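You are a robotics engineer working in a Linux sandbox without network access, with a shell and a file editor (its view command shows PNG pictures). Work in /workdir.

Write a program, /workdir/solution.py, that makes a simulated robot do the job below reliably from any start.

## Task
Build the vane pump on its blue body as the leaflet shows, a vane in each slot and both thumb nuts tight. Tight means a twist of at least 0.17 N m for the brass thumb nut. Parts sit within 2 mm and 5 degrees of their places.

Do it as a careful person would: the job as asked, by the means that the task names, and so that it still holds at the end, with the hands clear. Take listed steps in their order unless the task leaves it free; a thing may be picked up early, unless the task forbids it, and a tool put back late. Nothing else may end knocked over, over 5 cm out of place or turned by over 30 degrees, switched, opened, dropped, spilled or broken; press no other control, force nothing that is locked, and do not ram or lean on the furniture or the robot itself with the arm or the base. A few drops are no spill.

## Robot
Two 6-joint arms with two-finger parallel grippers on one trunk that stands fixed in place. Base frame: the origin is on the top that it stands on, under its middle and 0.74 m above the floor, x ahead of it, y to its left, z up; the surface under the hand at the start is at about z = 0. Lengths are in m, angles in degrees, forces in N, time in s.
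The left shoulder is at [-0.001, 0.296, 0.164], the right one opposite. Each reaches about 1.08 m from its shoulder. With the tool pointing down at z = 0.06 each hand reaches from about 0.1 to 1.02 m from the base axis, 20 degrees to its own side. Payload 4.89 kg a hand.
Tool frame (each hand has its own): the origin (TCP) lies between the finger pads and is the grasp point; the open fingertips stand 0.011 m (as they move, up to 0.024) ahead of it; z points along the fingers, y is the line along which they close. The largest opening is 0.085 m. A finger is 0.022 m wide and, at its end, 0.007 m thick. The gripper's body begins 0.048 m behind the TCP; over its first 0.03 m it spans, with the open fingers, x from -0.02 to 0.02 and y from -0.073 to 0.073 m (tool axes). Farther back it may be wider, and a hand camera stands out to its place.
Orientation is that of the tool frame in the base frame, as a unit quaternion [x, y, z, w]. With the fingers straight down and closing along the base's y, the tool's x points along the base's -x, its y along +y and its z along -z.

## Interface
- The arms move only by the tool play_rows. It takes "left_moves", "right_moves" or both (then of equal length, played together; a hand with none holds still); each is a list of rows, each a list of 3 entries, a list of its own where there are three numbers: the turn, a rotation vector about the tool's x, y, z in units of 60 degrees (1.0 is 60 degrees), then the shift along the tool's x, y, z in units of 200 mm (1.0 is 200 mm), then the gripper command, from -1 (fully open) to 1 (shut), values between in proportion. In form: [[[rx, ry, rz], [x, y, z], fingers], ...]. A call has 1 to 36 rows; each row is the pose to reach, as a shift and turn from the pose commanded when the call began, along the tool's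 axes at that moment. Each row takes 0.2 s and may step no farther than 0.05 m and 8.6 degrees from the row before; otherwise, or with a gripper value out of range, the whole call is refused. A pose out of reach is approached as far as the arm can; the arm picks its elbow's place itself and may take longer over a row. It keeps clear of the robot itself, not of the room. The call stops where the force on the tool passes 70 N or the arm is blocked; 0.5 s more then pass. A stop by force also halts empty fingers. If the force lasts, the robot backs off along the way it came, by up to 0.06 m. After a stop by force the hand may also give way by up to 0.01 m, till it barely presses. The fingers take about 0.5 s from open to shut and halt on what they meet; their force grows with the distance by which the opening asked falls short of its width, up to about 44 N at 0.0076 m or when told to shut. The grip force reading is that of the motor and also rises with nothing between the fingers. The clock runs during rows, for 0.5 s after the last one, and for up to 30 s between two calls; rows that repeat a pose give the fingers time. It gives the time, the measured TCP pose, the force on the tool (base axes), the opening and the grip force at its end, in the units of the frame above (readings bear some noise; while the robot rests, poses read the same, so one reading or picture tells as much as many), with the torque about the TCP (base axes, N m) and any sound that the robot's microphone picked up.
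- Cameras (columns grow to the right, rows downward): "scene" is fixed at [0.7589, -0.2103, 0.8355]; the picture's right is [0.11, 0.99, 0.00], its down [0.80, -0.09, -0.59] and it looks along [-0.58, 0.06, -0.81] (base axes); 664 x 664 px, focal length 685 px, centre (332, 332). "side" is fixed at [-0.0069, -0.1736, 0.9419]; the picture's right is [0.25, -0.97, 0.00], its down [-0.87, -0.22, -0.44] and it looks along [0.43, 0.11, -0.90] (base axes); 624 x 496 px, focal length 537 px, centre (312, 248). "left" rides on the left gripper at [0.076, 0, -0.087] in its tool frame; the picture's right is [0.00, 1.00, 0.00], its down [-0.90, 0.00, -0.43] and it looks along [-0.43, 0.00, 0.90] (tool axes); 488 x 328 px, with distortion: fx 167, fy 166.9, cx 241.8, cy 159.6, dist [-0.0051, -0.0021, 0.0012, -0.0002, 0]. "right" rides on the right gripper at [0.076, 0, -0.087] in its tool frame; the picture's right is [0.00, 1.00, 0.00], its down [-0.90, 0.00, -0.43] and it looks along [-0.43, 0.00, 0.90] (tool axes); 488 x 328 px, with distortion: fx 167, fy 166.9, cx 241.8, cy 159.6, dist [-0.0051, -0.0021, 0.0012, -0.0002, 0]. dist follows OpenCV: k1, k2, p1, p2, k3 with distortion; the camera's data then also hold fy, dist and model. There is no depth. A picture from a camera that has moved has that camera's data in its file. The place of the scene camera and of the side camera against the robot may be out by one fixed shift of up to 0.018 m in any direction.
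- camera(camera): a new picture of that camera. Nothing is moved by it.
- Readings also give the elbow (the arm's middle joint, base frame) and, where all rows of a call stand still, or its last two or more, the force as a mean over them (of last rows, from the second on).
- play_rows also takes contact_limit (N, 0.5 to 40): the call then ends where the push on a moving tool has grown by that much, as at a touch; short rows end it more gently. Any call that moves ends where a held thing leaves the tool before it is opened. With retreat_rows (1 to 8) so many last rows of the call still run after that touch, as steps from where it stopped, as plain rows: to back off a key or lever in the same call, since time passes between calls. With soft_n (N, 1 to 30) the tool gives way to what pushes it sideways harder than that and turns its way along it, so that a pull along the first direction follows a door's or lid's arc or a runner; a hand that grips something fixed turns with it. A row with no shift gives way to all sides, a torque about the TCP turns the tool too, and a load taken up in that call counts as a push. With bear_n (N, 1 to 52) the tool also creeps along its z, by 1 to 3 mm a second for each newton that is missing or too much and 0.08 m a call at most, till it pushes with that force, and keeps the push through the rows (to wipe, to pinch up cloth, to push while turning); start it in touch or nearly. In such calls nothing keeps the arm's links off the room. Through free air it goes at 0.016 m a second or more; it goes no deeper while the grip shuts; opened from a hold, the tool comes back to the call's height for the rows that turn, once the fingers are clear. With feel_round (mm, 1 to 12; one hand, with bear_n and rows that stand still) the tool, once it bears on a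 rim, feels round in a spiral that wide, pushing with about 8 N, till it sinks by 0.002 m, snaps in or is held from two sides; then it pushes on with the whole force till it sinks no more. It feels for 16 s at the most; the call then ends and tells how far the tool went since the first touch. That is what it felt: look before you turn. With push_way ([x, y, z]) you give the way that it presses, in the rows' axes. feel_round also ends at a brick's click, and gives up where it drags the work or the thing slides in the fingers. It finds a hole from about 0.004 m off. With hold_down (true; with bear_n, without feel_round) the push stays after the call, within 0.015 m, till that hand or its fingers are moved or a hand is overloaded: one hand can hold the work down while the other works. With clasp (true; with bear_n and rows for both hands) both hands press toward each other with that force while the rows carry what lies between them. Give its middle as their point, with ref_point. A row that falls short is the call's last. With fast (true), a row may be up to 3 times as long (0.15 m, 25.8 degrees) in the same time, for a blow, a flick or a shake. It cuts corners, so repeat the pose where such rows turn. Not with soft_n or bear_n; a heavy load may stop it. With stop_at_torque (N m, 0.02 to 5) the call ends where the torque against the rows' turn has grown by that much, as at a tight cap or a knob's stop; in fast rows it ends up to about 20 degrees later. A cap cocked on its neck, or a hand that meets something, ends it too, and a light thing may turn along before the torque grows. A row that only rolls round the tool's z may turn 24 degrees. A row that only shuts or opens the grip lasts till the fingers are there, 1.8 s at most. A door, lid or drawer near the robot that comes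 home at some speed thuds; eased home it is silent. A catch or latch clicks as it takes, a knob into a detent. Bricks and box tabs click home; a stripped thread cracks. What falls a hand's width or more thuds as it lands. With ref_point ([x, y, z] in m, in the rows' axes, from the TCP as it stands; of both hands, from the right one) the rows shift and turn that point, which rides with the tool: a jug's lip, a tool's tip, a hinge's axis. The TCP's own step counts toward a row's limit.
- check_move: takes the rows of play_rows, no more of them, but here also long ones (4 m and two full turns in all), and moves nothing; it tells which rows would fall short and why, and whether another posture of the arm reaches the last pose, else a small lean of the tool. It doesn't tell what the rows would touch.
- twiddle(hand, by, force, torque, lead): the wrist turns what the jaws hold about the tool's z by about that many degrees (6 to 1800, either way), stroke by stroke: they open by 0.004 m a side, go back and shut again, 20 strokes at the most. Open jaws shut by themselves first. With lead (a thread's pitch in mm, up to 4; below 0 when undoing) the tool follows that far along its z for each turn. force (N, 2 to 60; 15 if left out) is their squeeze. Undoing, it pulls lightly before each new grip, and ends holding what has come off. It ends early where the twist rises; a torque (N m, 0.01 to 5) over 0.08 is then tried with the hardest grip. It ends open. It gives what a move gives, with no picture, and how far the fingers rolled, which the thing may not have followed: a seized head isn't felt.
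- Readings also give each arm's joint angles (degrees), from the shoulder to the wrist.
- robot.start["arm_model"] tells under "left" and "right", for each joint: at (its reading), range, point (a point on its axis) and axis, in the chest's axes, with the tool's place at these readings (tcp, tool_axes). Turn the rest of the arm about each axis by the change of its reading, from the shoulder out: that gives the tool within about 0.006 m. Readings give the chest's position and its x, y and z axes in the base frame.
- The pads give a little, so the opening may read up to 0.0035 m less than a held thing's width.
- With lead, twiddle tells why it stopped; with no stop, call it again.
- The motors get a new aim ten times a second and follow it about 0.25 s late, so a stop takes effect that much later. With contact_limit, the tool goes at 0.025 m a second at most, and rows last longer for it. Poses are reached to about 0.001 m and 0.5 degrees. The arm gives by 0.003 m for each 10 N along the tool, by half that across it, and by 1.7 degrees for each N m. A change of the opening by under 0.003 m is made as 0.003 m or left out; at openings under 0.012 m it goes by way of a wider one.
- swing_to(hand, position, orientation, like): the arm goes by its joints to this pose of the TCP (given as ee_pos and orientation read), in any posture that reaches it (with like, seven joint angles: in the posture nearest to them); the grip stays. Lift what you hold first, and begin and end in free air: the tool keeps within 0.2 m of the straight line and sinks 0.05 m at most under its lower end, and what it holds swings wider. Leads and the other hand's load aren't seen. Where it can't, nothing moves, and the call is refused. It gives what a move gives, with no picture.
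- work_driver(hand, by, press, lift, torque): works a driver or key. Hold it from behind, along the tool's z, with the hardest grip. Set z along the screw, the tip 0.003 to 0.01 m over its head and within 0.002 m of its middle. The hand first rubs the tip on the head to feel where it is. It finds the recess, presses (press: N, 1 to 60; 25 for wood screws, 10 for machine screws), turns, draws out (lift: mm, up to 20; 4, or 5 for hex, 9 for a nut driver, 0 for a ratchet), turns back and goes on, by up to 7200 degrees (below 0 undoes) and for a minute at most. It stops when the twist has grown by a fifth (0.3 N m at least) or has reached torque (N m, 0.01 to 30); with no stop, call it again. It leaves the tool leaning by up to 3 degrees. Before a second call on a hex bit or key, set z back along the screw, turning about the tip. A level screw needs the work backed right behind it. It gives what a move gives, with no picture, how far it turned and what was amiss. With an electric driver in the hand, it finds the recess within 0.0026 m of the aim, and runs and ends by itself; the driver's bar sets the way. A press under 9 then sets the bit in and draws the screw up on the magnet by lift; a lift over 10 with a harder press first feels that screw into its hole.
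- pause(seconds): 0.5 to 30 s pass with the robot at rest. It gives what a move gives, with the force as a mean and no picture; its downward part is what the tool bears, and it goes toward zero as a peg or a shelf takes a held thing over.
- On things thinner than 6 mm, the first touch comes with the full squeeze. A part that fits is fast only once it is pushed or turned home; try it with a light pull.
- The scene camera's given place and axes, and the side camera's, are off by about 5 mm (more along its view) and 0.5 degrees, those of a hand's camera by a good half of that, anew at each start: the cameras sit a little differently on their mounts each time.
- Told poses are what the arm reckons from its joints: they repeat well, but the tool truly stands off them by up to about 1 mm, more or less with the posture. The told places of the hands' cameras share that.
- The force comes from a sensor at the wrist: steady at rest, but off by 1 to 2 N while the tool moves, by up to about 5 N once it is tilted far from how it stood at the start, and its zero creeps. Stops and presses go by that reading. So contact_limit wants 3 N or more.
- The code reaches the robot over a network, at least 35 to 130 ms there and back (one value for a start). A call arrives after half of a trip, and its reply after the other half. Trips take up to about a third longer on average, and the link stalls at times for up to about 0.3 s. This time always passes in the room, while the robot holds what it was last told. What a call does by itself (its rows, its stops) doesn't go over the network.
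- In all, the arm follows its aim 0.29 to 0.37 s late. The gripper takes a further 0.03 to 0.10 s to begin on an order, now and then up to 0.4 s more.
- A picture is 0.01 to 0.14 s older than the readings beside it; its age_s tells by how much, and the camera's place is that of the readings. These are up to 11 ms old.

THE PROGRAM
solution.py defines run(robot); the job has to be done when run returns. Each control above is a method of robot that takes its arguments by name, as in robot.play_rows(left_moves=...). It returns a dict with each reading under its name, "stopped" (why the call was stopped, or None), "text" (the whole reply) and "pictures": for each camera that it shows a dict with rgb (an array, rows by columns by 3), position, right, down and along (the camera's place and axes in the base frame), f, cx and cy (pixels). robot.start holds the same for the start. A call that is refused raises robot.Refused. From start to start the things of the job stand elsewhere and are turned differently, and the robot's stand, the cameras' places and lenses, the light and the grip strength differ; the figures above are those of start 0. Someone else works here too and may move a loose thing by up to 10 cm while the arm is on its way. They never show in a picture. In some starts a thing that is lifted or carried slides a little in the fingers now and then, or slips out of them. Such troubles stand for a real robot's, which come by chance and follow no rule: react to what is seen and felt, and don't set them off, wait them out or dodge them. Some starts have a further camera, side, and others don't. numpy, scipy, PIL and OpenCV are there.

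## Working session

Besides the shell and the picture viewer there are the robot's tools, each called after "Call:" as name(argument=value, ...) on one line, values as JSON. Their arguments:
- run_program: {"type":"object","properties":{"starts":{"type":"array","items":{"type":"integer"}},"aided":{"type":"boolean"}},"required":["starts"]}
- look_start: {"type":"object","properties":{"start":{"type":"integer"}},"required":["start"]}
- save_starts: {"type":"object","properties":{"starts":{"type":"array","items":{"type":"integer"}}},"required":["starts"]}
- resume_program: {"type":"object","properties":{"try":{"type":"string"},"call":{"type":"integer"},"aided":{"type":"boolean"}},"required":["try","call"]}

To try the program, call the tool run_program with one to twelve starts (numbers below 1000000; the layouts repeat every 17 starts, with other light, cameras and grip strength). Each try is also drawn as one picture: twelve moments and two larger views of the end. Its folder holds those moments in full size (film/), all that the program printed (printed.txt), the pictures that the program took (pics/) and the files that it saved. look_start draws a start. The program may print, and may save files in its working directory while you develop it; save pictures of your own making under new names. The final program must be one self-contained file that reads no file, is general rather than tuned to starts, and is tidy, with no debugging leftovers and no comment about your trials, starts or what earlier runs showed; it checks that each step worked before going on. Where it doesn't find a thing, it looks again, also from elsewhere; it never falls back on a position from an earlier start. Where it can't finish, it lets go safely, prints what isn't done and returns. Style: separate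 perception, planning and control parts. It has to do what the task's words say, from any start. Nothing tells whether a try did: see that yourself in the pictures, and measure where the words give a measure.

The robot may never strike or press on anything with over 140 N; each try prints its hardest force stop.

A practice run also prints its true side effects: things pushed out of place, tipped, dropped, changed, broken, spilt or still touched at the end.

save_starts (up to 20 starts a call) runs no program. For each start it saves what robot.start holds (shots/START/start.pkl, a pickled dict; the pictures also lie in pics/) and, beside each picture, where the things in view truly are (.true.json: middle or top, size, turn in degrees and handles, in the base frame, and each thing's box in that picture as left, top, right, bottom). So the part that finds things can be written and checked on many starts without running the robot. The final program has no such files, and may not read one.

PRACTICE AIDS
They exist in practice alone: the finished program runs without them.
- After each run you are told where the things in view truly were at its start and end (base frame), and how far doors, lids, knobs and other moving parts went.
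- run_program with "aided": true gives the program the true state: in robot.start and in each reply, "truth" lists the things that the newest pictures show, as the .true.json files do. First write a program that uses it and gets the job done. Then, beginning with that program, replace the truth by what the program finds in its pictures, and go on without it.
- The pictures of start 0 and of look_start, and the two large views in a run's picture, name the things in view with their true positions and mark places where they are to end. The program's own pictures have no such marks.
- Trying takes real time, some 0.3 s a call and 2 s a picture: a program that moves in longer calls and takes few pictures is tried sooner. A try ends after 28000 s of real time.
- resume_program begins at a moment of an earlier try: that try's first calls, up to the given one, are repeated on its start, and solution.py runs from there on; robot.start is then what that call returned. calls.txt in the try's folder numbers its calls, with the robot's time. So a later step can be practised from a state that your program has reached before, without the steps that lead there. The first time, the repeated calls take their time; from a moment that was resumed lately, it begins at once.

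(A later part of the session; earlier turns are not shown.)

```bash
cd /workdir/dev; cat p5_job.py
```

```text
# ====================================================================================== THE JOB

THREAD_PITCH, NUT_TORQUE, NUT_TRIED, NUT_TIGHT = 1.25, 0.25, 0.215, 0.19
ATTEMPTS, HOME_WITHIN, THICK_END = 24, 1.6, 12.9
SURE, UNSURE, FILLED_SLOT = 0.55, 0.28, 0.33
GAP_BARS, UNSEEN_GAP = (0.9, 1.0, 1.1, 1.2, 1.3, 1.4), 3.0


class Hopeless(Exception):
    """The job can't be carried on."""


@dataclass(eq=False)
class Part:
    """A loose part. place is None while it is lost or carried, and slot is its pose in the holder while it stands there.

    For the search: the spots where it has lately been, the best of the unsure sightings, and where tries have failed.
    """
    kind: Kind
    slot: np.ndarray = None
    place: np.ndarray = None
    last_place: np.ndarray = None
    trail: list = field(default_factory=list)
    hunch: Fit = None
    failed_at: list = field(default_factory=list)
    mishaps: int = 0

    @property
    def standing(self):
        return self.place is not None and tilt_of(self.place) < 3

    def lose(self):
        if self.place is not None:
            self.trail.insert(0, transform(self.place, self.kind.solid.middle)[:2])
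            self.last_place, self.place, self.slot, self.hunch = self.place, None, None, None

    def trust_hunch(self, bar):
        if self.place is None and self.hunch and self.hunch.score > bar:
            self.place = self.kind.righted(self.hunch.pose)
            dev("   => ", show(self.place), round(self.hunch.score, 2), true_note(self.kind, self.place))  # DEV

    def doubt(self, place):
        """What speaks against a pose: the tries that have already failed there."""
        middle = transform(place, self.kind.solid.middle)
        return 0.08 * sum(apart(middle, spot) < 15 for spot in self.failed_at)


class Bench:
    """The hands, and what is known of where things are. Each hand has its own pose of the body."""

    def __init__(self, robot):
        self.hands = [Hand(robot, "left"), Hand(robot, "right")]
        self.hand = self.hands[0]
        self.bodies = {}
        self.holder = None
        self.parts = [Part(kind, slot) for kind, slots in HOLDER_SLOTS.items() for slot in slots]
        self.parts += [Part(kind) for kind in (ROTORS, COVERS, RINGS, NUTS, NUTS)]
        self.fitted = {}

    @property
    def body(self):
        return self.bodies[self.hand]

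    def use(self, hand):
        for other in self.hands:
            if other is not hand:
                other.park()
        hand.unpark()
        self.hand = hand

    def ready_hands(self):
        """The calibrated hands, the one at work first."""
        return sorted(self.bodies, key=lambda hand: hand is not self.hand)

    def pump(self):
        return [(BODY, ORIGIN)] + [(step.kind.solid, place) for step, place in self.fitted.items()]

    def kit(self):
        return [(HOLDER, ORIGIN)] + [(part.kind.solid, part.slot) for part in self.parts if part.slot is not None]

    def things(self, *but):
        """All that is known to be on the bench, as (solid, pose) pairs."""
        things = [(solid, self.body @ place) for solid, place in self.pump()]
        things += [(part.kind.solid, part.place) for part in self.parts if part not in but and part.place is not None]
        return things + ([] if self.holder is None or HOLDER in but else [(HOLDER, self.holder)])

    def beside_kit(self):
        return self.things(HOLDER, *(part for part in self.parts if part.slot is not None))

    def set_holder(self, place):
        self.holder = place
        for part in self.parts:
            if part.slot is not None:
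                part.place = None if place is None else place @ part.slot

    def empty_slots(self, kind):
        return [slot for slot in HOLDER_SLOTS.get(kind, [])
                if self.holder is not None and not any(part.slot is slot for part in self.parts)]

    def askew_poses(self, kind, spot, half):
        """The poses near a spot in which a part may be caught in a slot of the holder or of the rotor."""
        slots = [(self.holder @ slot, HOLDER_TOP - HOLDER_FLOOR) for slot in self.empty_slots(kind)]
        step = STEPS[len(self.fitted)]
        if kind is VANES and step.kind is VANES:
            slots += [(self.body @ step.seat @ pose(x=outward), RING_TOP - BODY_TOP) for outward in (0, 3)]
        return [place for slot, depth in slots if apart(slot, spot) < half for place in askew_in(kind, slot, depth)]

    def hole_of(self, part):
        """The hole in the holder in which a rod leans, or None."""
        return next((slot for slot in self.empty_slots(part.kind) if part.kind is not VANES and tilt_of(part.place) < 35
                     and length(place_of(self.holder @ slot) - place_of(part.place)) < 9), None)

    def surfaces(self, spot, half):
        """The level surfaces within a square on which a part may come to rest, as centre, half width and height."""
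        tops = [PLATE_TOP, BODY_TOP] + [{RINGS: RING_TOP, COVERS: COVER_TOP}[step.kind] for step in self.fitted
                                        if step.kind in (RINGS, COVERS)]
        raised = [(self.body, 70, top) for top in tops] + [(self.holder, 85, HOLDER_TOP)] * (self.holder is not None)
        return [(spot, half, 0.0)] + [(spot, half, top) if half < size else (spot_of(frame), size, top)
                                      for frame, size, top in raised if apart(frame, spot) < half + size]

    def in_work_area(self, place):
        return (place[0, 3] > 0 and apart(place, self.body) < 600
                and all(apart(place, base) > 100 for base in [ORIGIN] + [hand.base for hand in self.hands]))

    def oddity(self, kind, place):
        """What speaks against a part out here, where the leaflet's pictures or other jobs' things may pass for it."""
        middle = transform(place, kind.solid.middle)
        front = max([LEAFLET_FOOT - 10] + [transform(at, solid.points)[:, 0].max() + 10 for solid, at in self.things()
                                           if solid is HOLDER])
        beyond = np.clip((middle[0] - front) / (1 if kind.thin else 50), 0, 1) * (kind is not NUTS)
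        return 0.3 * max(beyond, kind.width < 25 and apart(middle, self.body) > 470)

    def is_home(self, step, part):
        """Whether a part already sits in its seat, as one may that has slipped from the fingers right above it."""
        miss = inverse(self.body @ step.seat) @ part.place
        return step.kind is not NUTS and part.standing and length(place_of(miss)) < 2.5

    def next_part(self, kind):
        """The part of this kind to go on with: one on the pump, else the easiest to take."""
        def order(part):
            on_pump = any(apart(near, self.body) < 60 for near in (part.trail[:1] if part.place is None else [part.place]))
            return part.mishaps // 4, not on_pump, part.place is None, not part.standing, part.slot is not None

        return min((part for part in self.parts if part.kind is kind), key=order)


class Scout:
    """Finds things with the hands' cameras and keeps the bench up to date."""

    def __init__(self, bench):
        self.bench = bench

    def look_over(self, spot, heights, yaws, obstacles=()):
        """A picture of a spot, in a list, from the first of these heights at which the hand has room; else none."""
        hand = self.bench.hand
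        tool = next((tool for height in heights for tool in viewpoints(hand, spot, height, yaws, obstacles)), None)
        if tool is None:
            return []
        hand.set_opening(FULL_OPENING)
        try:
            hand.travel(at_height(tool, max(tool[2, 3], LOOK_HEIGHT)), TRAVEL_HEIGHT)
        except OutOfReach:
            return []
        if tool[2, 3] < LOOK_HEIGHT and hand.feel(tool, limit=6):
            hand.rise(15)
        return [hand.look()]

    def look_round(self, spot, heights=(LOOK_HEIGHT, SURVEY_HEIGHT), obstacles=()):
        """Pictures of a spot from three sides."""
        hand = self.bench.hand
        yaws = hand.heading(tool_pose(*spot, 0, 0)) + np.array([0, -25, 25])
        twists = (110, 0, -110) if hand.twist(hand.aim) > 0 else (-110, 0, 110)
        views = [view for twist in twists for view in self.look_over(spot, heights, yaws + twist, obstacles)]
        hand.rise_to(LOOK_HEIGHT)
        return views

    def calibrate(self, guess):
        """Fits the body and the camera's mount together; returns whether the pictures bear them out."""
        hand, views = self.bench.hand, []
        for tool in calibration_poses(hand, spot_of(guess)):
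            hand.move(tool) if views else hand.travel(tool, TRAVEL_HEIGHT)
            views.append(hand.look())
        if len(views) < 4:
            return False
        pieces = [(BODY, ORIGIN)]
        [[(_, guess)]] = search_poses(pieces, views[2:3], place_of(guess), 30, yaw_of(guess) + np.arange(-4, 5, 2), 1)
        fit = fit_pose(pieces, guess, views, reaches=(5, 4, 3) + WIDE, calibrate=True)
        hand.mount.calibrated = True
        fit = fit_pose(pieces, fit.pose, views, reaches=NARROW, calibrate=True)
        dev("calibrated", hand.side, len(views), show(fit.pose), round(fit.score, 2), hand.mount.error.round(4))  # DEV
        if fit.score < 0.45:
            hand.mount.reset()
            return False
        self.bench.bodies[hand] = fit.pose
        return True

    def find_body(self):
        """Sweeps the bench till the body is found; returns the pictures round it."""
        bench = self.bench
        for x, hand in itertools.product((290, 220), bench.hands):
            bench.use(hand)
            views = [view for y in range(850, -451, -130)
                     for view in self.look_over(np.array([x, y * hand.outward]), (SURVEY_HEIGHT,), (-90, 90))]
            if any(self.calibrate(fit.pose) for fit in find_poses([(BODY, ORIGIN)], views, 360)[:2] if fit.score > 0.25):
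                return [view for view in views if abs(view.middle[1] - bench.body[1, 3]) < 500]
        raise Hopeless("the pump's body wasn't found")

    def survey(self):
        bench = self.bench
        for hand in sorted(bench.hands, key=lambda hand: -hand.tool[1, 3] * hand.outward):
            hand.park()
        views = self.find_body()
        self.find_holder(views)
        for part in bench.parts:
            if part.slot is None:
                self.pick_out(part, views)
        first, guess = bench.hand, bench.body
        for hand in bench.hands:
            if hand is not first and hand.may_reach(hand.upright(*place_of(guess))):
                bench.use(hand)
                if not self.calibrate(guess):
                    bench.use(first)

    def find_holder(self, views):
        bench = self.bench
        bench.set_holder(None)
        fits = find_poses(bench.kit(), views, 360, FLAT, bench.things())
        dev("kit", [(show(fit.pose), round(fit.score, 2)) for fit in fits[:2]])  # DEV
        if fits and fits[0].score > 0.33:
            bench.set_holder(fits[0].pose)

    def pick_out(self, part, views):
        kind, bench = part.kind, self.bench
        fits = find_poses([(kind.solid, ORIGIN)], views, kind.symmetry, kind.spread, bench.things(), 8)
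        fits = [fit for fit in fits if apart(fit.pose, bench.body) < 520]
        dev("found", kind.name, [(place_of(f.pose)[:2].round(), round(f.score, 2)) for f in fits[:3]])  # DEV
        if fits and fits[0].score > (0.6 if kind is NUTS else 0.42):
            part.place = fits[0].pose

    def locate(self, part, views):
        """Corrects the pose of a standing part from pictures taken on the way down to it."""
        bench, kind = self.bench, part.kind
        if part.slot is not None:
            fit = fit_pose(bench.kit(), bench.holder, views[-1:], FLAT, bench.beside_kit())
        else:
            fit = fit_pose([(kind.solid, ORIGIN)], part.place, views, kind.spread, bench.things(part))
        dev("  located", views[-1].index, show(fit.pose), round(fit.score, 2), round(fit.seen), true_note(kind, fit.pose @ (ORIGIN if part.slot is None else part.slot)))  # DEV
        if fit.score < (0.25 if kind.thin and part.slot is None else 0.35):
            raise Trouble(f"the {kind.name} isn't at its place")
        if part.slot is not None:
            bench.set_holder(fit.pose)
        else:
            part.place = fit.pose

    def confirm(self, part, place, views):
        """How well the pictures bear out a part about at this pose."""
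        solid, others = part.kind.solid, self.bench.things(part)
        spread = part.kind.spread if tilt_of(place) < 3 else FLAT
        return evidence(solid, fit_part(solid, place, views, spread, others, NARROW).pose, views, others)

    def views_of(self, spot, heights=(LOOK_HEIGHT, SURVEY_HEIGHT)):
        """Pictures round a spot, from the first hand that gets more than one."""
        bench, views = self.bench, []
        for hand in sorted(bench.ready_hands(), key=lambda hand: not hand.is_at_ease(spot)):
            if len(views) < 2 and 140 < length(spot - hand.base) < 930:
                bench.use(hand)
                views = self.look_round(spot, heights, bench.things())
        return views

    def vanes_out(self, steps, bar):
        """Those of these vanes that aren't seen from close by to be far enough in, each with the gap behind it."""
        bench, rows = self.bench, []
        for side in {1 if step.seat[0, 3] > 0 else -1 for step in steps}:
            views = self.views_of(transform(bench.body, [16 * side, 18, 0])[:2], CLOSE_HEIGHTS)
            rows += [slot_gaps(view, bench.body, [yaw_of(step.seat) for step in steps]) for view in views]
        seen = [[row[n] for row in rows if np.isfinite(row[n])] for n in range(len(steps))]
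        dev("  SHADOWS", [step.name[-1] for step in steps], [' '.join(f'{w:.1f}' for w in s) for s in seen], true_slots(bench))  # DEV
        gaps = [np.percentile(widths, 75) if widths else UNSEEN_GAP for widths in seen]
        return [(step, gap) for step, gap in zip(steps, gaps) if gap > bar]

    def take_stock(self, spot):
        """Looks round a spot, gives up the poses that no longer hold and finds the lost parts there."""
        bench, views = self.bench, self.views_of(spot)
        dev("  stock", spot.round(), [view.index for view in views])  # DEV
        if len(views) < 2:
            return
        if bench.holder is None:
            self.find_holder(views)
        elif apart(bench.holder, spot) < 170:
            fit = fit_pose(bench.kit(), bench.holder, views, FLAT, bench.beside_kit())
            dev("  holder", show(fit.pose), round(fit.score, 2))  # DEV
            bench.set_holder(fit.pose) if fit.score > 0.35 else self.find_holder(views)
        for part in bench.parts:
            if part.place is not None and apart(part.place, spot) < 110:
                fit = self.confirm(part, part.place, views)
                dev("   check", part.kind.name, spot_of(part.place).round(), round(fit.score, 2), round(fit.seen))  # DEV
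                if fit.score < 0.14 and fit.seen > 30:
< truncated lines 300-512 >
...    hand.set_opening(plan.opening)
        hand.travel(at_height(tool, LOOK_HEIGHT + 4), TRAVEL_HEIGHT)
        if hand.feel(tool, limit=5) or hand.feel(upright @ plan.grasp, limit=6, step=2):
            raise Trouble(f"the fingers met something beside the {kind.name}")
        for opening in np.linspace(plan.opening, kind.width + 1.5, 6)[1:]:
            hand.set_opening(opening)
        hand.set_opening(plan.opening)
        self.let_go()
        part.place = upright
        part.lose()
        self.scout.take_stock(spot_of(upright))
        return True

    def touch_down(self, tool):
        """Sets the shut fingertips lightly on what lies under this pose; returns the height that keeps them on it."""
        hand = self.hand
        hand.set_opening(0)
        hand.travel(at_height(tool, LOOK_HEIGHT + 4), TRAVEL_HEIGHT)
        if hand.feel(shifted(tool, z=6), limit=5):
            raise Trouble("the fingertips met something on their way down")
        hand.push(shifted(tool, z=-5), 2.5)
        say(hand, f"on top {place_of(hand.tool) - place_of(tool)}")  # DEV
        pressing = shifted(hand.aim, z=-1.2)
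        hand.play([pressing] * 3)
        return pressing[2, 3]

    def drag(self, part):
        """Draws a part a little way out of a corner in which it can't be gripped."""
        kind, things = part.kind, self.bench.things(part)
        plan = self.first_possible(part.place, lambda hand: drags(hand, kind, part.place, things))
        if plan is None:
            raise Trouble(f"the {kind.name} is out of reach")
        self.misses.append((plan.hand, part.place @ plan.grasp))
        height = self.touch_down(part.place @ plan.grasp)
        plan.hand.feel(at_height(plan.goal @ plan.grasp, height), limit=8, step=2)
        self.let_go()
        part.lose()
        self.scout.take_stock(transform(plan.goal, kind.solid.middle)[:2])

    def relocate(self, part, clear_way=True):
        """Brings a part to a free spot, upright if one grasp allows that. What is in its way is moved first."""
        bench, kind = self.bench, part.kind
        things = bench.things(part)
        spots = free_spots(bench.bodies, bench.body, kind.solid, part.place, things)
        spots = [spot for spot in spots if apart(spot, transform(part.place, kind.solid.middle)) > 40][:8]
        for obstacles in (things, bench.things(*bench.parts))[:1 + clear_way]:
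            grips = {hand: pinches(hand, kind, part.place, obstacles) for hand in bench.bodies}
            dev("  pinches", {hand.side: len(g) for hand, g in grips.items()}, "spots", len(spots))  # DEV
            for tilt in (0, 90, 180)[:1 + round(tilt_of(part.place) / 90)]:
                plan = self.first_possible(part.place, lambda hand: relocations(
                    hand, kind, part.place, grips[hand], tilt, spots, things))
                if plan is None:
                    continue
                for other in bench.parts:
                    if other is not part and other.place is not None and clearance(
                            part.place @ plan.grasp, plan.opening, [(other.kind.solid, other.place)]) <= 0.4:
                        return self.relocate(other, clear_way=False)
                if self.grip(part, plan):
                    self.lift(part, plan)
                    self.set_down(plan.goal)
                    self.scout.take_stock(transform(plan.goal, kind.solid.middle)[:2])
                return None
        return self.drag(part)

    def free_hand(self):
        """Sets down what the hand still holds, where it was taken or on a free spot, and lifts the hand clear."""
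        bench, hand, part, plan = self.bench, self.hand, self.part, self.plan
        if plan and part.place is None:
            hand.settle()
            part.trail = list(np.linspace(spot_of(plan.held), part.trail[-1], 9))
            if self.holds() and apart(plan.held, part.last_place) > 10:
                hand.rise_to(plan.carrying_height + 20)
                things = bench.things()
                spots = free_spots(bench.bodies, bench.body, plan.kind.solid, hand.aim, things)[:8]
                hold = pose(yaw=tool_yaw(plan.grasp))
                plans = (other for tilt in (0, 90, 180)
                         for other in settings_down(hand, plan.kind, hold, plan.width, plan.grasp, tilt, spots, things))
                goal = next((other.goal for other in plans if hand.reaches(other.goal @ plan.grasp)), part.last_place)
                self.set_down(goal, 34)
            elif self.holds():
                self.set_down(part.last_place)
        self.let_go()

    # ---- seating

    def plan_fitting(self, step, part):
        bench = self.bench
        for leans in ((0,), (-8, 8, -16, 16))[:1 + (part.kind is not NUTS)] if part.standing else ():
            plan = self.first_possible(part.place, lambda hand: fittings(
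                hand, part.kind, part.place, bench.bodies[hand] @ step.seat, bench.things(part), leans))
            if plan:
                return plan
        return None

    def insert(self, step, plan):
        """Brings the held part over its seat and lowers it till the pump guides it."""
        hand, kind, bottom = self.hand, step.kind, plan.goal[2, 3]

        def tool(height, turn=0.0):
            return hand.unturned(at_height(plan.goal @ pose(yaw=turn), height) @ plan.grasp, place_of(inverse(plan.grasp)))

        def guided():
            return plan.held[2, 3] <= step.guided

        above = tool(CLEAR_HEIGHT - 5)
        hand.move(at_height(above, hand.aim[2, 3]), above)
        for turn in (0, 15, -15, 30, 8, -8, 22, -22) if kind is ROTORS else (0, 0):
            if hand.feel(tool(step.entry + 7, turn), limit=6):
                raise Trouble(f"the {kind.name} met something above its seat")
            self.recheck_grasp(plan, (3, 0.3, 3, 0.5, 4, 3))
            touched = hand.feel(tool(step.entry + 2, turn), limit=6)
            dev("  before entry", touched, show(inverse(plan.goal) @ plan.held))  # DEV
            if kind is DOWELS:
                hand.push(tool(step.entry - 4), 5)
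            elif not touched:
                hand.feel(tool(step.entry + 1, turn), tool(bottom + (plan.drop or -2), turn), limit=6, step=3)
            say(hand, f"inserted foot {show(inverse(plan.goal) @ plan.held)}")  # DEV
            if not guided():
                hand.bear(10, soft_n=1)
                say(hand, f"borne foot {show(inverse(plan.goal) @ plan.held)}")  # DEV
            if not guided():
                hand.bear(12, feel_round=3)
                say(hand, f"felt round foot {show(inverse(plan.goal) @ plan.held)}")  # DEV
            if guided() and self.holds():
                if kind is DOWELS:
                    hand.push(tool(bottom + 3), 28)
                if turn:
                    hand.feel(tool(bottom + plan.drop), limit=10)
                return
            hand.rise(step.entry + 7 - plan.held[2, 3], step=6)
        raise Trouble(f"the {kind.name} doesn't go in")

    def tighten(self):
        """Runs a nut down, then tries it with the hardest grip and reads the twist."""
        hand = self.hand
        for _ in range(7):
            if hand.screw(1800, THREAD_PITCH, NUT_TORQUE):
                say(hand, "screwed")  # DEV
                hand.settle()
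                rest, twist = hand.moment[2], 0.0
                hand.set_opening(0)
                for _ in range(10):
                    hand.play([hand.aim @ pose(yaw=1.5)] * 5)
                    twist = max(twist, hand.moment[2] - rest)
                    say(hand, f"tried {hand.moment[2] - rest:.2f}")  # DEV
                    if twist > NUT_TRIED:
                        break
                if twist > NUT_TIGHT:
                    return
        raise Trouble("the thumb nut doesn't get tight")

    def press_home(self, step, part):
        """Sets the shut fingertips on a part and presses; it is home if they come down to the height of its top."""
        bench = self.bench
        for hand in bench.ready_hands():
            bench.use(hand)
            tool = plan_touch(hand, transform(bench.body @ step.seat, step.spot), bench.things())
            if tool is None:
                continue
            hand.set_opening(0)
            hand.travel(at_height(tool, LOOK_HEIGHT + 4), LOOK_HEIGHT + 4)
            tool = hand.unturned(tool, np.array([0, 0, fingertips(0)]))
            hand.feel(shifted(tool, z=15 if step.kind is DOWELS else 4), limit=5)
            for force in (50, 60) if step.kind is DOWELS else (8, 20):
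                proud = hand.push(shifted(tool, z=-4), force) - 4
                say(hand, f"pressed, proud {proud:.2f}")  # DEV
                if proud < HOME_WITHIN:
                    break
            hand.rise_to(LOOK_HEIGHT + 4)
            if not -2.8 < proud < HOME_WITHIN:
                part.place = shifted(part.place, z=proud)
                raise Trouble(f"the top of the {step.name} is felt {proud:+.1f} mm from its height")
            return
        raise Trouble(f"the {step.name} can't be reached to press it home")

    def inspect(self, step, part):
        """Makes sure by eye that a part is in its seat."""
        self.hand.set_opening(FULL_OPENING)
        spread = tuple(min(s, limit) for s, limit in zip(step.kind.spread, (0.5, 0.5, 0, 0, 0, 3)))
        fit = fit_pose([(step.kind.solid, ORIGIN)], part.place, [self.hand.look()], spread, self.bench.things(part), NARROW)
        dev("  inspected", self.hand.view.index, show(inverse(part.place) @ fit.pose), round(fit.score, 2), round(fit.seen), true_note(step.kind, part.place))  # DEV
        if not step.kind.thin and fit.score < 0.35:
            raise Trouble(f"the {step.name} isn't seen in its seat")

    def draw_in(self, step, gap):
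        """Strokes a vane toward the shaft with a corner of the fingertips, from behind its end to over the rotor's rim."""
        bench = self.bench
        radii = min(bore_beyond(step.seat) - 1.5, ROTOR.radius + 2 + gap), ROTOR.radius - 0.7, ROTOR.radius - 2.2
        line = [[*radius * step.seat[:2, 0], RING_TOP] for radius in radii]
        for hand in bench.ready_hands():
            bench.use(hand)
            for first, rim, last in strokes(hand, transform(bench.body, line), bench.things())[:40]:
                if not self.has_failed(hand, first) and hand.reaches(at_height(first, TRAVEL_HEIGHT), first, last):
                    self.misses.append((hand, first))
                    height = self.touch_down(first)
                    hand.feel(at_height(rim, height), at_height(last, height + 3.5), limit=12, step=1.2)
                    say(hand, f"stroked {step.name} {radii[0]:.1f} {show(first @ DOWN)} {(place_of(hand.tool) - place_of(last)).round(1)}")  # DEV
                    self.let_go()
                    return

    def bed_vanes(self):
        """A vane with room for it may slide outward as it drops into its slot. Those that stand out are drawn back."""
        roomy = [step for step in STEPS if step.kind is VANES and bore_beyond(step.seat) > ROTOR.radius + 3]
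        for bar in GAP_BARS:
            try:
                out = self.scout.vanes_out(roomy, bar)
                if not out:
                    return
                for step, gap in out:
                    self.draw_in(step, gap)
            except Trouble as trouble:
                print(f"Drawing the vanes in: {trouble}.")
                self.let_go()
        print("Not every vane was seen to be all the way in its slot.")

    def put_in(self, step, part, plan):
        """Takes a part, puts it in its seat and lets go; returns False if it has to be taken anew."""
        kind = part.kind
        if not self.grip(part, plan):
            return False
        if not (kind is NUTS and apart(part.place, plan.goal) < 3):
            plan.grasp = centred(kind, inverse(part.place) @ self.hand.tool)
            self.recheck_grasp(plan, (1, 0.3, 0, 0, 0, 2))
            self.lift(part, plan)
            self.insert(step, plan)
        part.place = plan.goal
        if kind is NUTS:
            self.tighten()
        self.let_go()
        return True

    def advance(self, step, part):
        """Does the next thing that a part needs; returns whether it is then fitted."""
        bench = self.bench
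        self.part = part
        if part.place is None:
            self.scout.search(part)
        hole = None if part.standing else bench.hole_of(part)
        if hole is not None and self.straighten(part, hole):
            return False
        home = bench.is_home(step, part)
        plan = None if home and not part.doubt(part.place) else self.plan_fitting(step, part)
        if not (plan or home):
            self.relocate(part)
            return False
        if plan and not self.put_in(step, part, plan):
            return False
        seated = inverse(bench.body) @ part.place
        self.press_home(step, part)
        self.inspect(step, part)
        bench.parts.remove(part)
        bench.fitted[step] = seated
        return True

    def recover(self):
        """After a mishap: frees the hand and looks at how things lie round the part."""
        part = self.part
        part.mishaps += 1
        if part.place is not None:
            part.failed_at.append(transform(part.place, part.kind.solid.middle))
        self.free_hand()
        part.lose()
        self.scout.take_stock(part.trail[0] if part.trail else spot_of(self.hand.tool))

    def fit(self, step):
        upset = False
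        for _ in range(ATTEMPTS):
            dev("==", step.name, "recover" * upset)  # DEV
            try:
                if upset:
                    self.recover()
                    upset = False
                if self.advance(step, self.bench.next_part(step.kind)):
                    return
            except Trouble as trouble:
                print(f"{step.name}: {trouble}.")
                say(self.hand, f"TROUBLE {trouble}")  # DEV
                upset = True
        raise Hopeless(f"the {step.name} couldn't be fitted")

    def withdraw(self):
        """Leaves the hand empty and well above the work."""
        for _ in range(3):
            try:
                self.free_hand()
                return self.hand.rise_to(260)
            except Trouble as trouble:
                print(f"Withdrawing: {trouble}.")


def run(robot):
    robot = _Spy(robot)  # DEV
    bench = Bench(robot)
    scout = Scout(bench)
    fitter = Fitter(bench, scout)
    try:
        scout.survey()
        for step in STEPS:
            if step.kind is COVERS:
                fitter.bed_vanes()
            fitter.fit(step)
        print("The pump is built and both thumb nuts are tight.")
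    except (Hopeless, Trouble) as reason:
        print(f"Stopped: {reason}. Not done: {', '.join(step.name for step in STEPS if step not in bench.fitted)}.")
    except Exception:  # DEV
        print(traceback.format_exc())  # DEV
    finally:
        save_log()  # DEV
        fitter.withdraw()
```

```bash
cd /workdir/dev; sed -n 296,515p p5_job.py
```

```text
            if part.place is not None and apart(part.place, spot) < 110:
                fit = self.confirm(part, part.place, views)
                dev("   check", part.kind.name, spot_of(part.place).round(), round(fit.score, 2), round(fit.seen))  # DEV
                if fit.score < 0.14 and fit.seen > 30:
                    part.lose()
        for part in bench.parts:
            if part.place is None and part.slot is None:
                self.find_in_place(part, views) or self.find_fallen(part, views, spot) or self.find_in_rotor(part, spot)

    def find_in_place(self, part, views):
        """Whether a lost part stands in the holder or where it last stood."""
        bench = self.bench
        for slot in bench.empty_slots(part.kind):
            fit = self.confirm(part, bench.holder @ slot, views)
            dev("   slot", part.kind.name, spot_of(fit.pose).round(), round(fit.score, 2), round(fit.seen))  # DEV
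            rivals = (evidence(part.kind.solid, place, views, bench.things()).score
                      for place in bench.askew_poses(part.kind, fit.pose, 10))
            if (fit.score - part.doubt(fit.pose) / 2 > 0.4 and apart(fit.pose, bench.holder @ slot) < 2
                    and all(fit.score > rival for rival in rivals)):
                part.place, part.slot = bench.holder @ slot, slot
                return True
        if part.last_place is not None and tilt_of(part.last_place) < 3:
            fit = self.confirm(part, part.last_place, views)
            dev("   last", part.kind.name, spot_of(fit.pose).round(), round(fit.score, 2), round(fit.seen))  # DEV
            if fit.score - part.doubt(fit.pose) > 0.6:
                part.place = fit.pose
        return part.place is not None

    def find_fallen(self, part, views, spot):
        """Whether a lost part is seen lying anyhow. The likeliest poses are picked out and checked from close by."""
        bench, kind = self.bench, part.kind
        others, tried = bench.things(), []

        def candidates(pictures, centre, half, *guesses):
            fits = resting_fits(kind.solid, kind.attitudes, pictures, bench.surfaces(centre, half), others,
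                                bench.in_work_area, [*guesses, *bench.askew_poses(kind, centre, half)])
            fits = [Fit(f.pose, f.score - part.doubt(f.pose) - bench.oddity(kind, f.pose), f.seen) for f in fits]
            dev("   fits", kind.name, [v.index for v in pictures], [(transform(f.pose, kind.solid.middle).round().astype(int).tolist(), round(tilt_of(f.pose)), round(f.score, 2), round(f.seen)) for f in fits[:4]], true_all(kind))  # DEV
            return best_first(fits)

        best = part.hunch or Fit(None, UNSURE, 0.0)
        for fit in candidates(views, spot, 160):
            middle = transform(fit.pose, kind.solid.middle)[:2]
            if fit.score > max(UNSURE, best.score - 0.1) and len(tried) < 3 and all(apart(middle, t) > 30 for t in tried):
                tried.append(middle)
                close = self.look_round(middle, CLOSE_HEIGHTS, others + [(kind.solid, fit.pose)])
                closer = candidates(close, middle, 35, fit.pose) if len(close) > 1 else [fit]
                if closer and closer[0].score > UNSURE and is_alike(kind, closer[0].pose, fit.pose):
                    closer[0].score = max(closer[0].score, fit.score)
                best = best_first([best] + closer)[0]
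        if best.pose is not None:
            part.hunch = best
            part.trust_hunch(SURE)
        return part.place is not None

    def find_in_rotor(self, part, spot):
        """Whether a vane that was lost over its slot has dropped into it, where its edges don't show."""
        step = STEPS[len(self.bench.fitted)]
        seat = self.bench.body @ step.seat
        lost_there = all(apart(near, seat) < 25 for near in [spot] + part.trail[:1])
        if part.kind is step.kind is VANES and lost_there and part.doubt(seat) < 0.1:
            views = [view for yaw in yaw_of(seat) + np.array([90, -90])
                     for view in self.look_over(spot_of(seat) - polar(60, yaw), (LOOK_HEIGHT,), (yaw, yaw - 25, yaw + 25))]
            dev("   slot lightness", [(view.index, round(slot_lightness(view, seat), 2)) for view in views], true_slots(self.bench))  # DEV
            if views and np.mean([slot_lightness(view, seat) for view in views]) > FILLED_SLOT:
                part.place = seat
        return part.place is not None

    def search(self, part):
        """Looks from spot to spot for a lost part, and makes do with a less sure sighting the longer that takes."""
        bench = self.bench
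        for _ in range(2):
            for count, spot in enumerate(search_spots(part.trail or [spot_of(bench.body)], bench.body), 1):
                self.take_stock(spot)
                part.trust_hunch(SURE - 0.03 * count)
                if part.place is not None:
                    return
            part.failed_at.clear()
        raise Hopeless(f"a {part.kind.name} wasn't found")


class Fitter:
    """Moves the parts: takes them, seats them, stands up what has fallen and checks each step."""

    def __init__(self, bench, scout):
        self.bench, self.scout = bench, scout
        self.part = self.plan = None
        self.misses = []

    @property
    def hand(self):
        return self.bench.hand

    def holds(self):
        return self.plan is not None and -3.6 < self.hand.opening - self.plan.width < 2.5

    def has_failed(self, hand, tool):
        """Whether the hand has twice tried in vain from about this pose."""
        return sum(other is hand and length(place_of(tool) - place_of(missed)) < 10
                   and length(turn_of(tool @ inverse(missed))) < 25 for other, missed in self.misses) >= 2

    def first_possible(self, place, plans_of):
        """The first of either hand's plans for a part at this pose that the arm can carry out, or None."""
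        for hand in self.bench.ready_hands():
            plans = (plan for plan in plans_of(hand) if not self.has_failed(hand, place @ plan.grasp))
            for plan in itertools.islice(plans, 60):
                self.bench.use(hand)
                if within_reach(plan, place):
                    dev("  plan", hand.side, "grasp", show(plan.grasp @ DOWN), "w", plan.width, "goal", show(plan.goal), "drop", plan.drop, "leans", round(lean_of(place @ plan.grasp)), round(lean_of(plan.goal @ plan.grasp)))  # DEV
                    return plan
        return None

    # ---- taking and letting go

    def grip(self, part, plan):
        """Shuts the fingers on a part; returns False, with an empty hand, if it is the other end of the shaft."""
        hand, kind = self.hand, part.kind
        self.part = part
        self.misses.append((hand, part.place @ plan.grasp))
        hand.set_opening(plan.opening)
        hand.travel(at_height(part.place @ plan.grasp, LOOK_HEIGHT + 4), TRAVEL_HEIGHT)
        if part.standing:
            views = [hand.look()]
            self.scout.locate(part, views)
            close = shifted(part.place @ plan.grasp, z=kind.solid.height - kind.grip_height + 8)
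            if close[2, 3] < LOOK_HEIGHT - 14:
                if hand.feel(close, limit=7):
                    raise Trouble(f"something is in the way above the {kind.name}")
                self.scout.locate(part, views + [hand.look()])
        tool = hand.unturned(part.place @ plan.grasp, np.array([0, 0, fingertips(plan.width)]))
        over = at_height(tool, min(tool[2, 3] + 25, hand.aim[2, 3] - 4))
        if hand.feel(at_height(tool, hand.aim[2, 3] - 4), over, tool, limit=6):
            say(hand, f"touched {place_of(hand.tool) - place_of(tool)}")  # DEV
            if hand.tool[2, 3] > tool[2, 3] + 2:
                raise Trouble(f"the fingers met something beside the {kind.name}")
            hand.rise(1.0)
        self.plan = plan
        hand.set_opening(0) if part.standing else self.pinch(part, plan, tool)
        say(hand, "shut")  # DEV
        if not self.holds():
            raise Trouble(f"the {kind.name} isn't between the fingers")
        self.misses.pop()
        if kind is SHAFTS and plan.width < 15 and (hand.opening > THICK_END) != (plan.width > THICK_END):
            self.let_go()
            part.place, part.slot = SHAFT.flipped(part.place), None
            return False
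        return True

    def pinch(self, part, plan, tool):
        """Shuts on a fallen part. The fingertips could ride over a low one, so they are first set down beside it
        and then shut no farther than the hold needs."""
        hand = self.hand
        hand.set_opening(plan.width + 4)
        if clearance(shifted(tool, z=-2), plan.width, self.bench.things(part)) < 0:
            hand.push(shifted(tool, z=-3.5), 2.5)
            say(hand, f"down {place_of(hand.tool) - place_of(tool)}")  # DEV
            plan.grasp = inverse(part.place) @ hand.tool
        hand.set_opening(max(plan.width - 6.5, 0))

    def lift(self, part, plan):
        hand = self.hand
        way_out = part.place[:3, 2] if 3 < tilt_of(part.place) < 35 else ORIGIN[:3, 2]
        part.trail.clear()
        part.lose()
        if hand.feel(shifted(hand.aim, *(16 * way_out)), limit=14):
            raise Trouble(f"the {part.kind.name} is stuck")
        hand.rise_to(plan.carrying_height)

    def recheck_grasp(self, plan, spread):
        """Looks at how a part sits in the fingers. Of a thin one they leave too little in sight."""
        kind = plan.kind
        if not self.holds():
            raise Trouble(f"the {kind.name} has slipped out")
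        if not kind.thin:
            view = self.hand.look()
            grip = pose(z=kind.grip_height, yaw=tool_yaw(plan.grasp))
            spread = spread[:5] + (spread[5] * bool(kind.symmetry),)
            fit = fit_pose([(kind.solid, inverse(grip))], plan.held @ grip, [view], spread, self.bench.things(self.part))
            dev("  in hand", view.index, show(inverse(plan.held @ grip) @ fit.pose), round(fit.score, 2), round(fit.seen), true_note(kind, plan.held))  # DEV
            if fit.score > 0.35:
                plan.grasp = grip @ inverse(fit.pose) @ view.tool
        else:  # DEV
            self.hand.look()  # DEV
            dev("  in hand", self.hand.view.index, true_note(kind, plan.held))  # DEV

    def let_go(self):
        hand, plan, self.plan = self.hand, self.plan, None
        if plan:
            hand.set_opening(plan.opening)
            say(hand, "opened")  # DEV
        hand.rise_to(max(LOOK_HEIGHT + 4, hand.aim[2, 3] + 28 * bool(plan)), step=15)

    def set_down(self, goal, margin=14.0):
        """Lowers the held part by feel, from this margin above its goal, and lets go."""
        hand, plan = self.hand, self.plan
        tool = goal @ plan.grasp
        if apart(tool, hand.aim) > 10 or abs(lean_of(tool) - lean_of(hand.aim)) > 5:
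            hand.travel(shifted(tool, z=margin + 30), plan.carrying_height + margin - 14)
        hand.feel(at_height(tool, min(hand.aim[2, 3], tool[2, 3] + 4)), limit=4) or hand.push(shifted(tool, z=-4), 3)
        say(hand, f"set down {show(inverse(goal) @ plan.held)}")  # DEV
        if not self.holds():
            raise Trouble(f"the {plan.kind.name} has slipped out")
        self.part.place = plan.kind.righted(goal)
        self.let_go()

    def straighten(self, part, slot):
        """Pushes a rod that leans in its hole upright; returns whether a hand had room for that."""
        bench, kind = self.bench, part.kind
        upright = bench.holder @ slot
        under_top = shifted(upright, *(transform(part.place, [0, 0, kind.solid.height - 6])[:2] - spot_of(upright)))
        things = bench.things(part)
        plan = self.first_possible(under_top, lambda hand: straightenings(hand, kind, under_top, upright, things))
        if plan is None:
            return False
        hand, tool = plan.hand, under_top @ plan.grasp
        self.misses.append((hand, tool))
        hand.set_opening(plan.opening)
        hand.travel(at_height(tool, LOOK_HEIGHT + 4), TRAVEL_HEIGHT)
        if hand.feel(tool, limit=5) or hand.feel(upright @ plan.grasp, limit=6, step=2):
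            raise Trouble(f"the fingers met something beside the {kind.name}")
```

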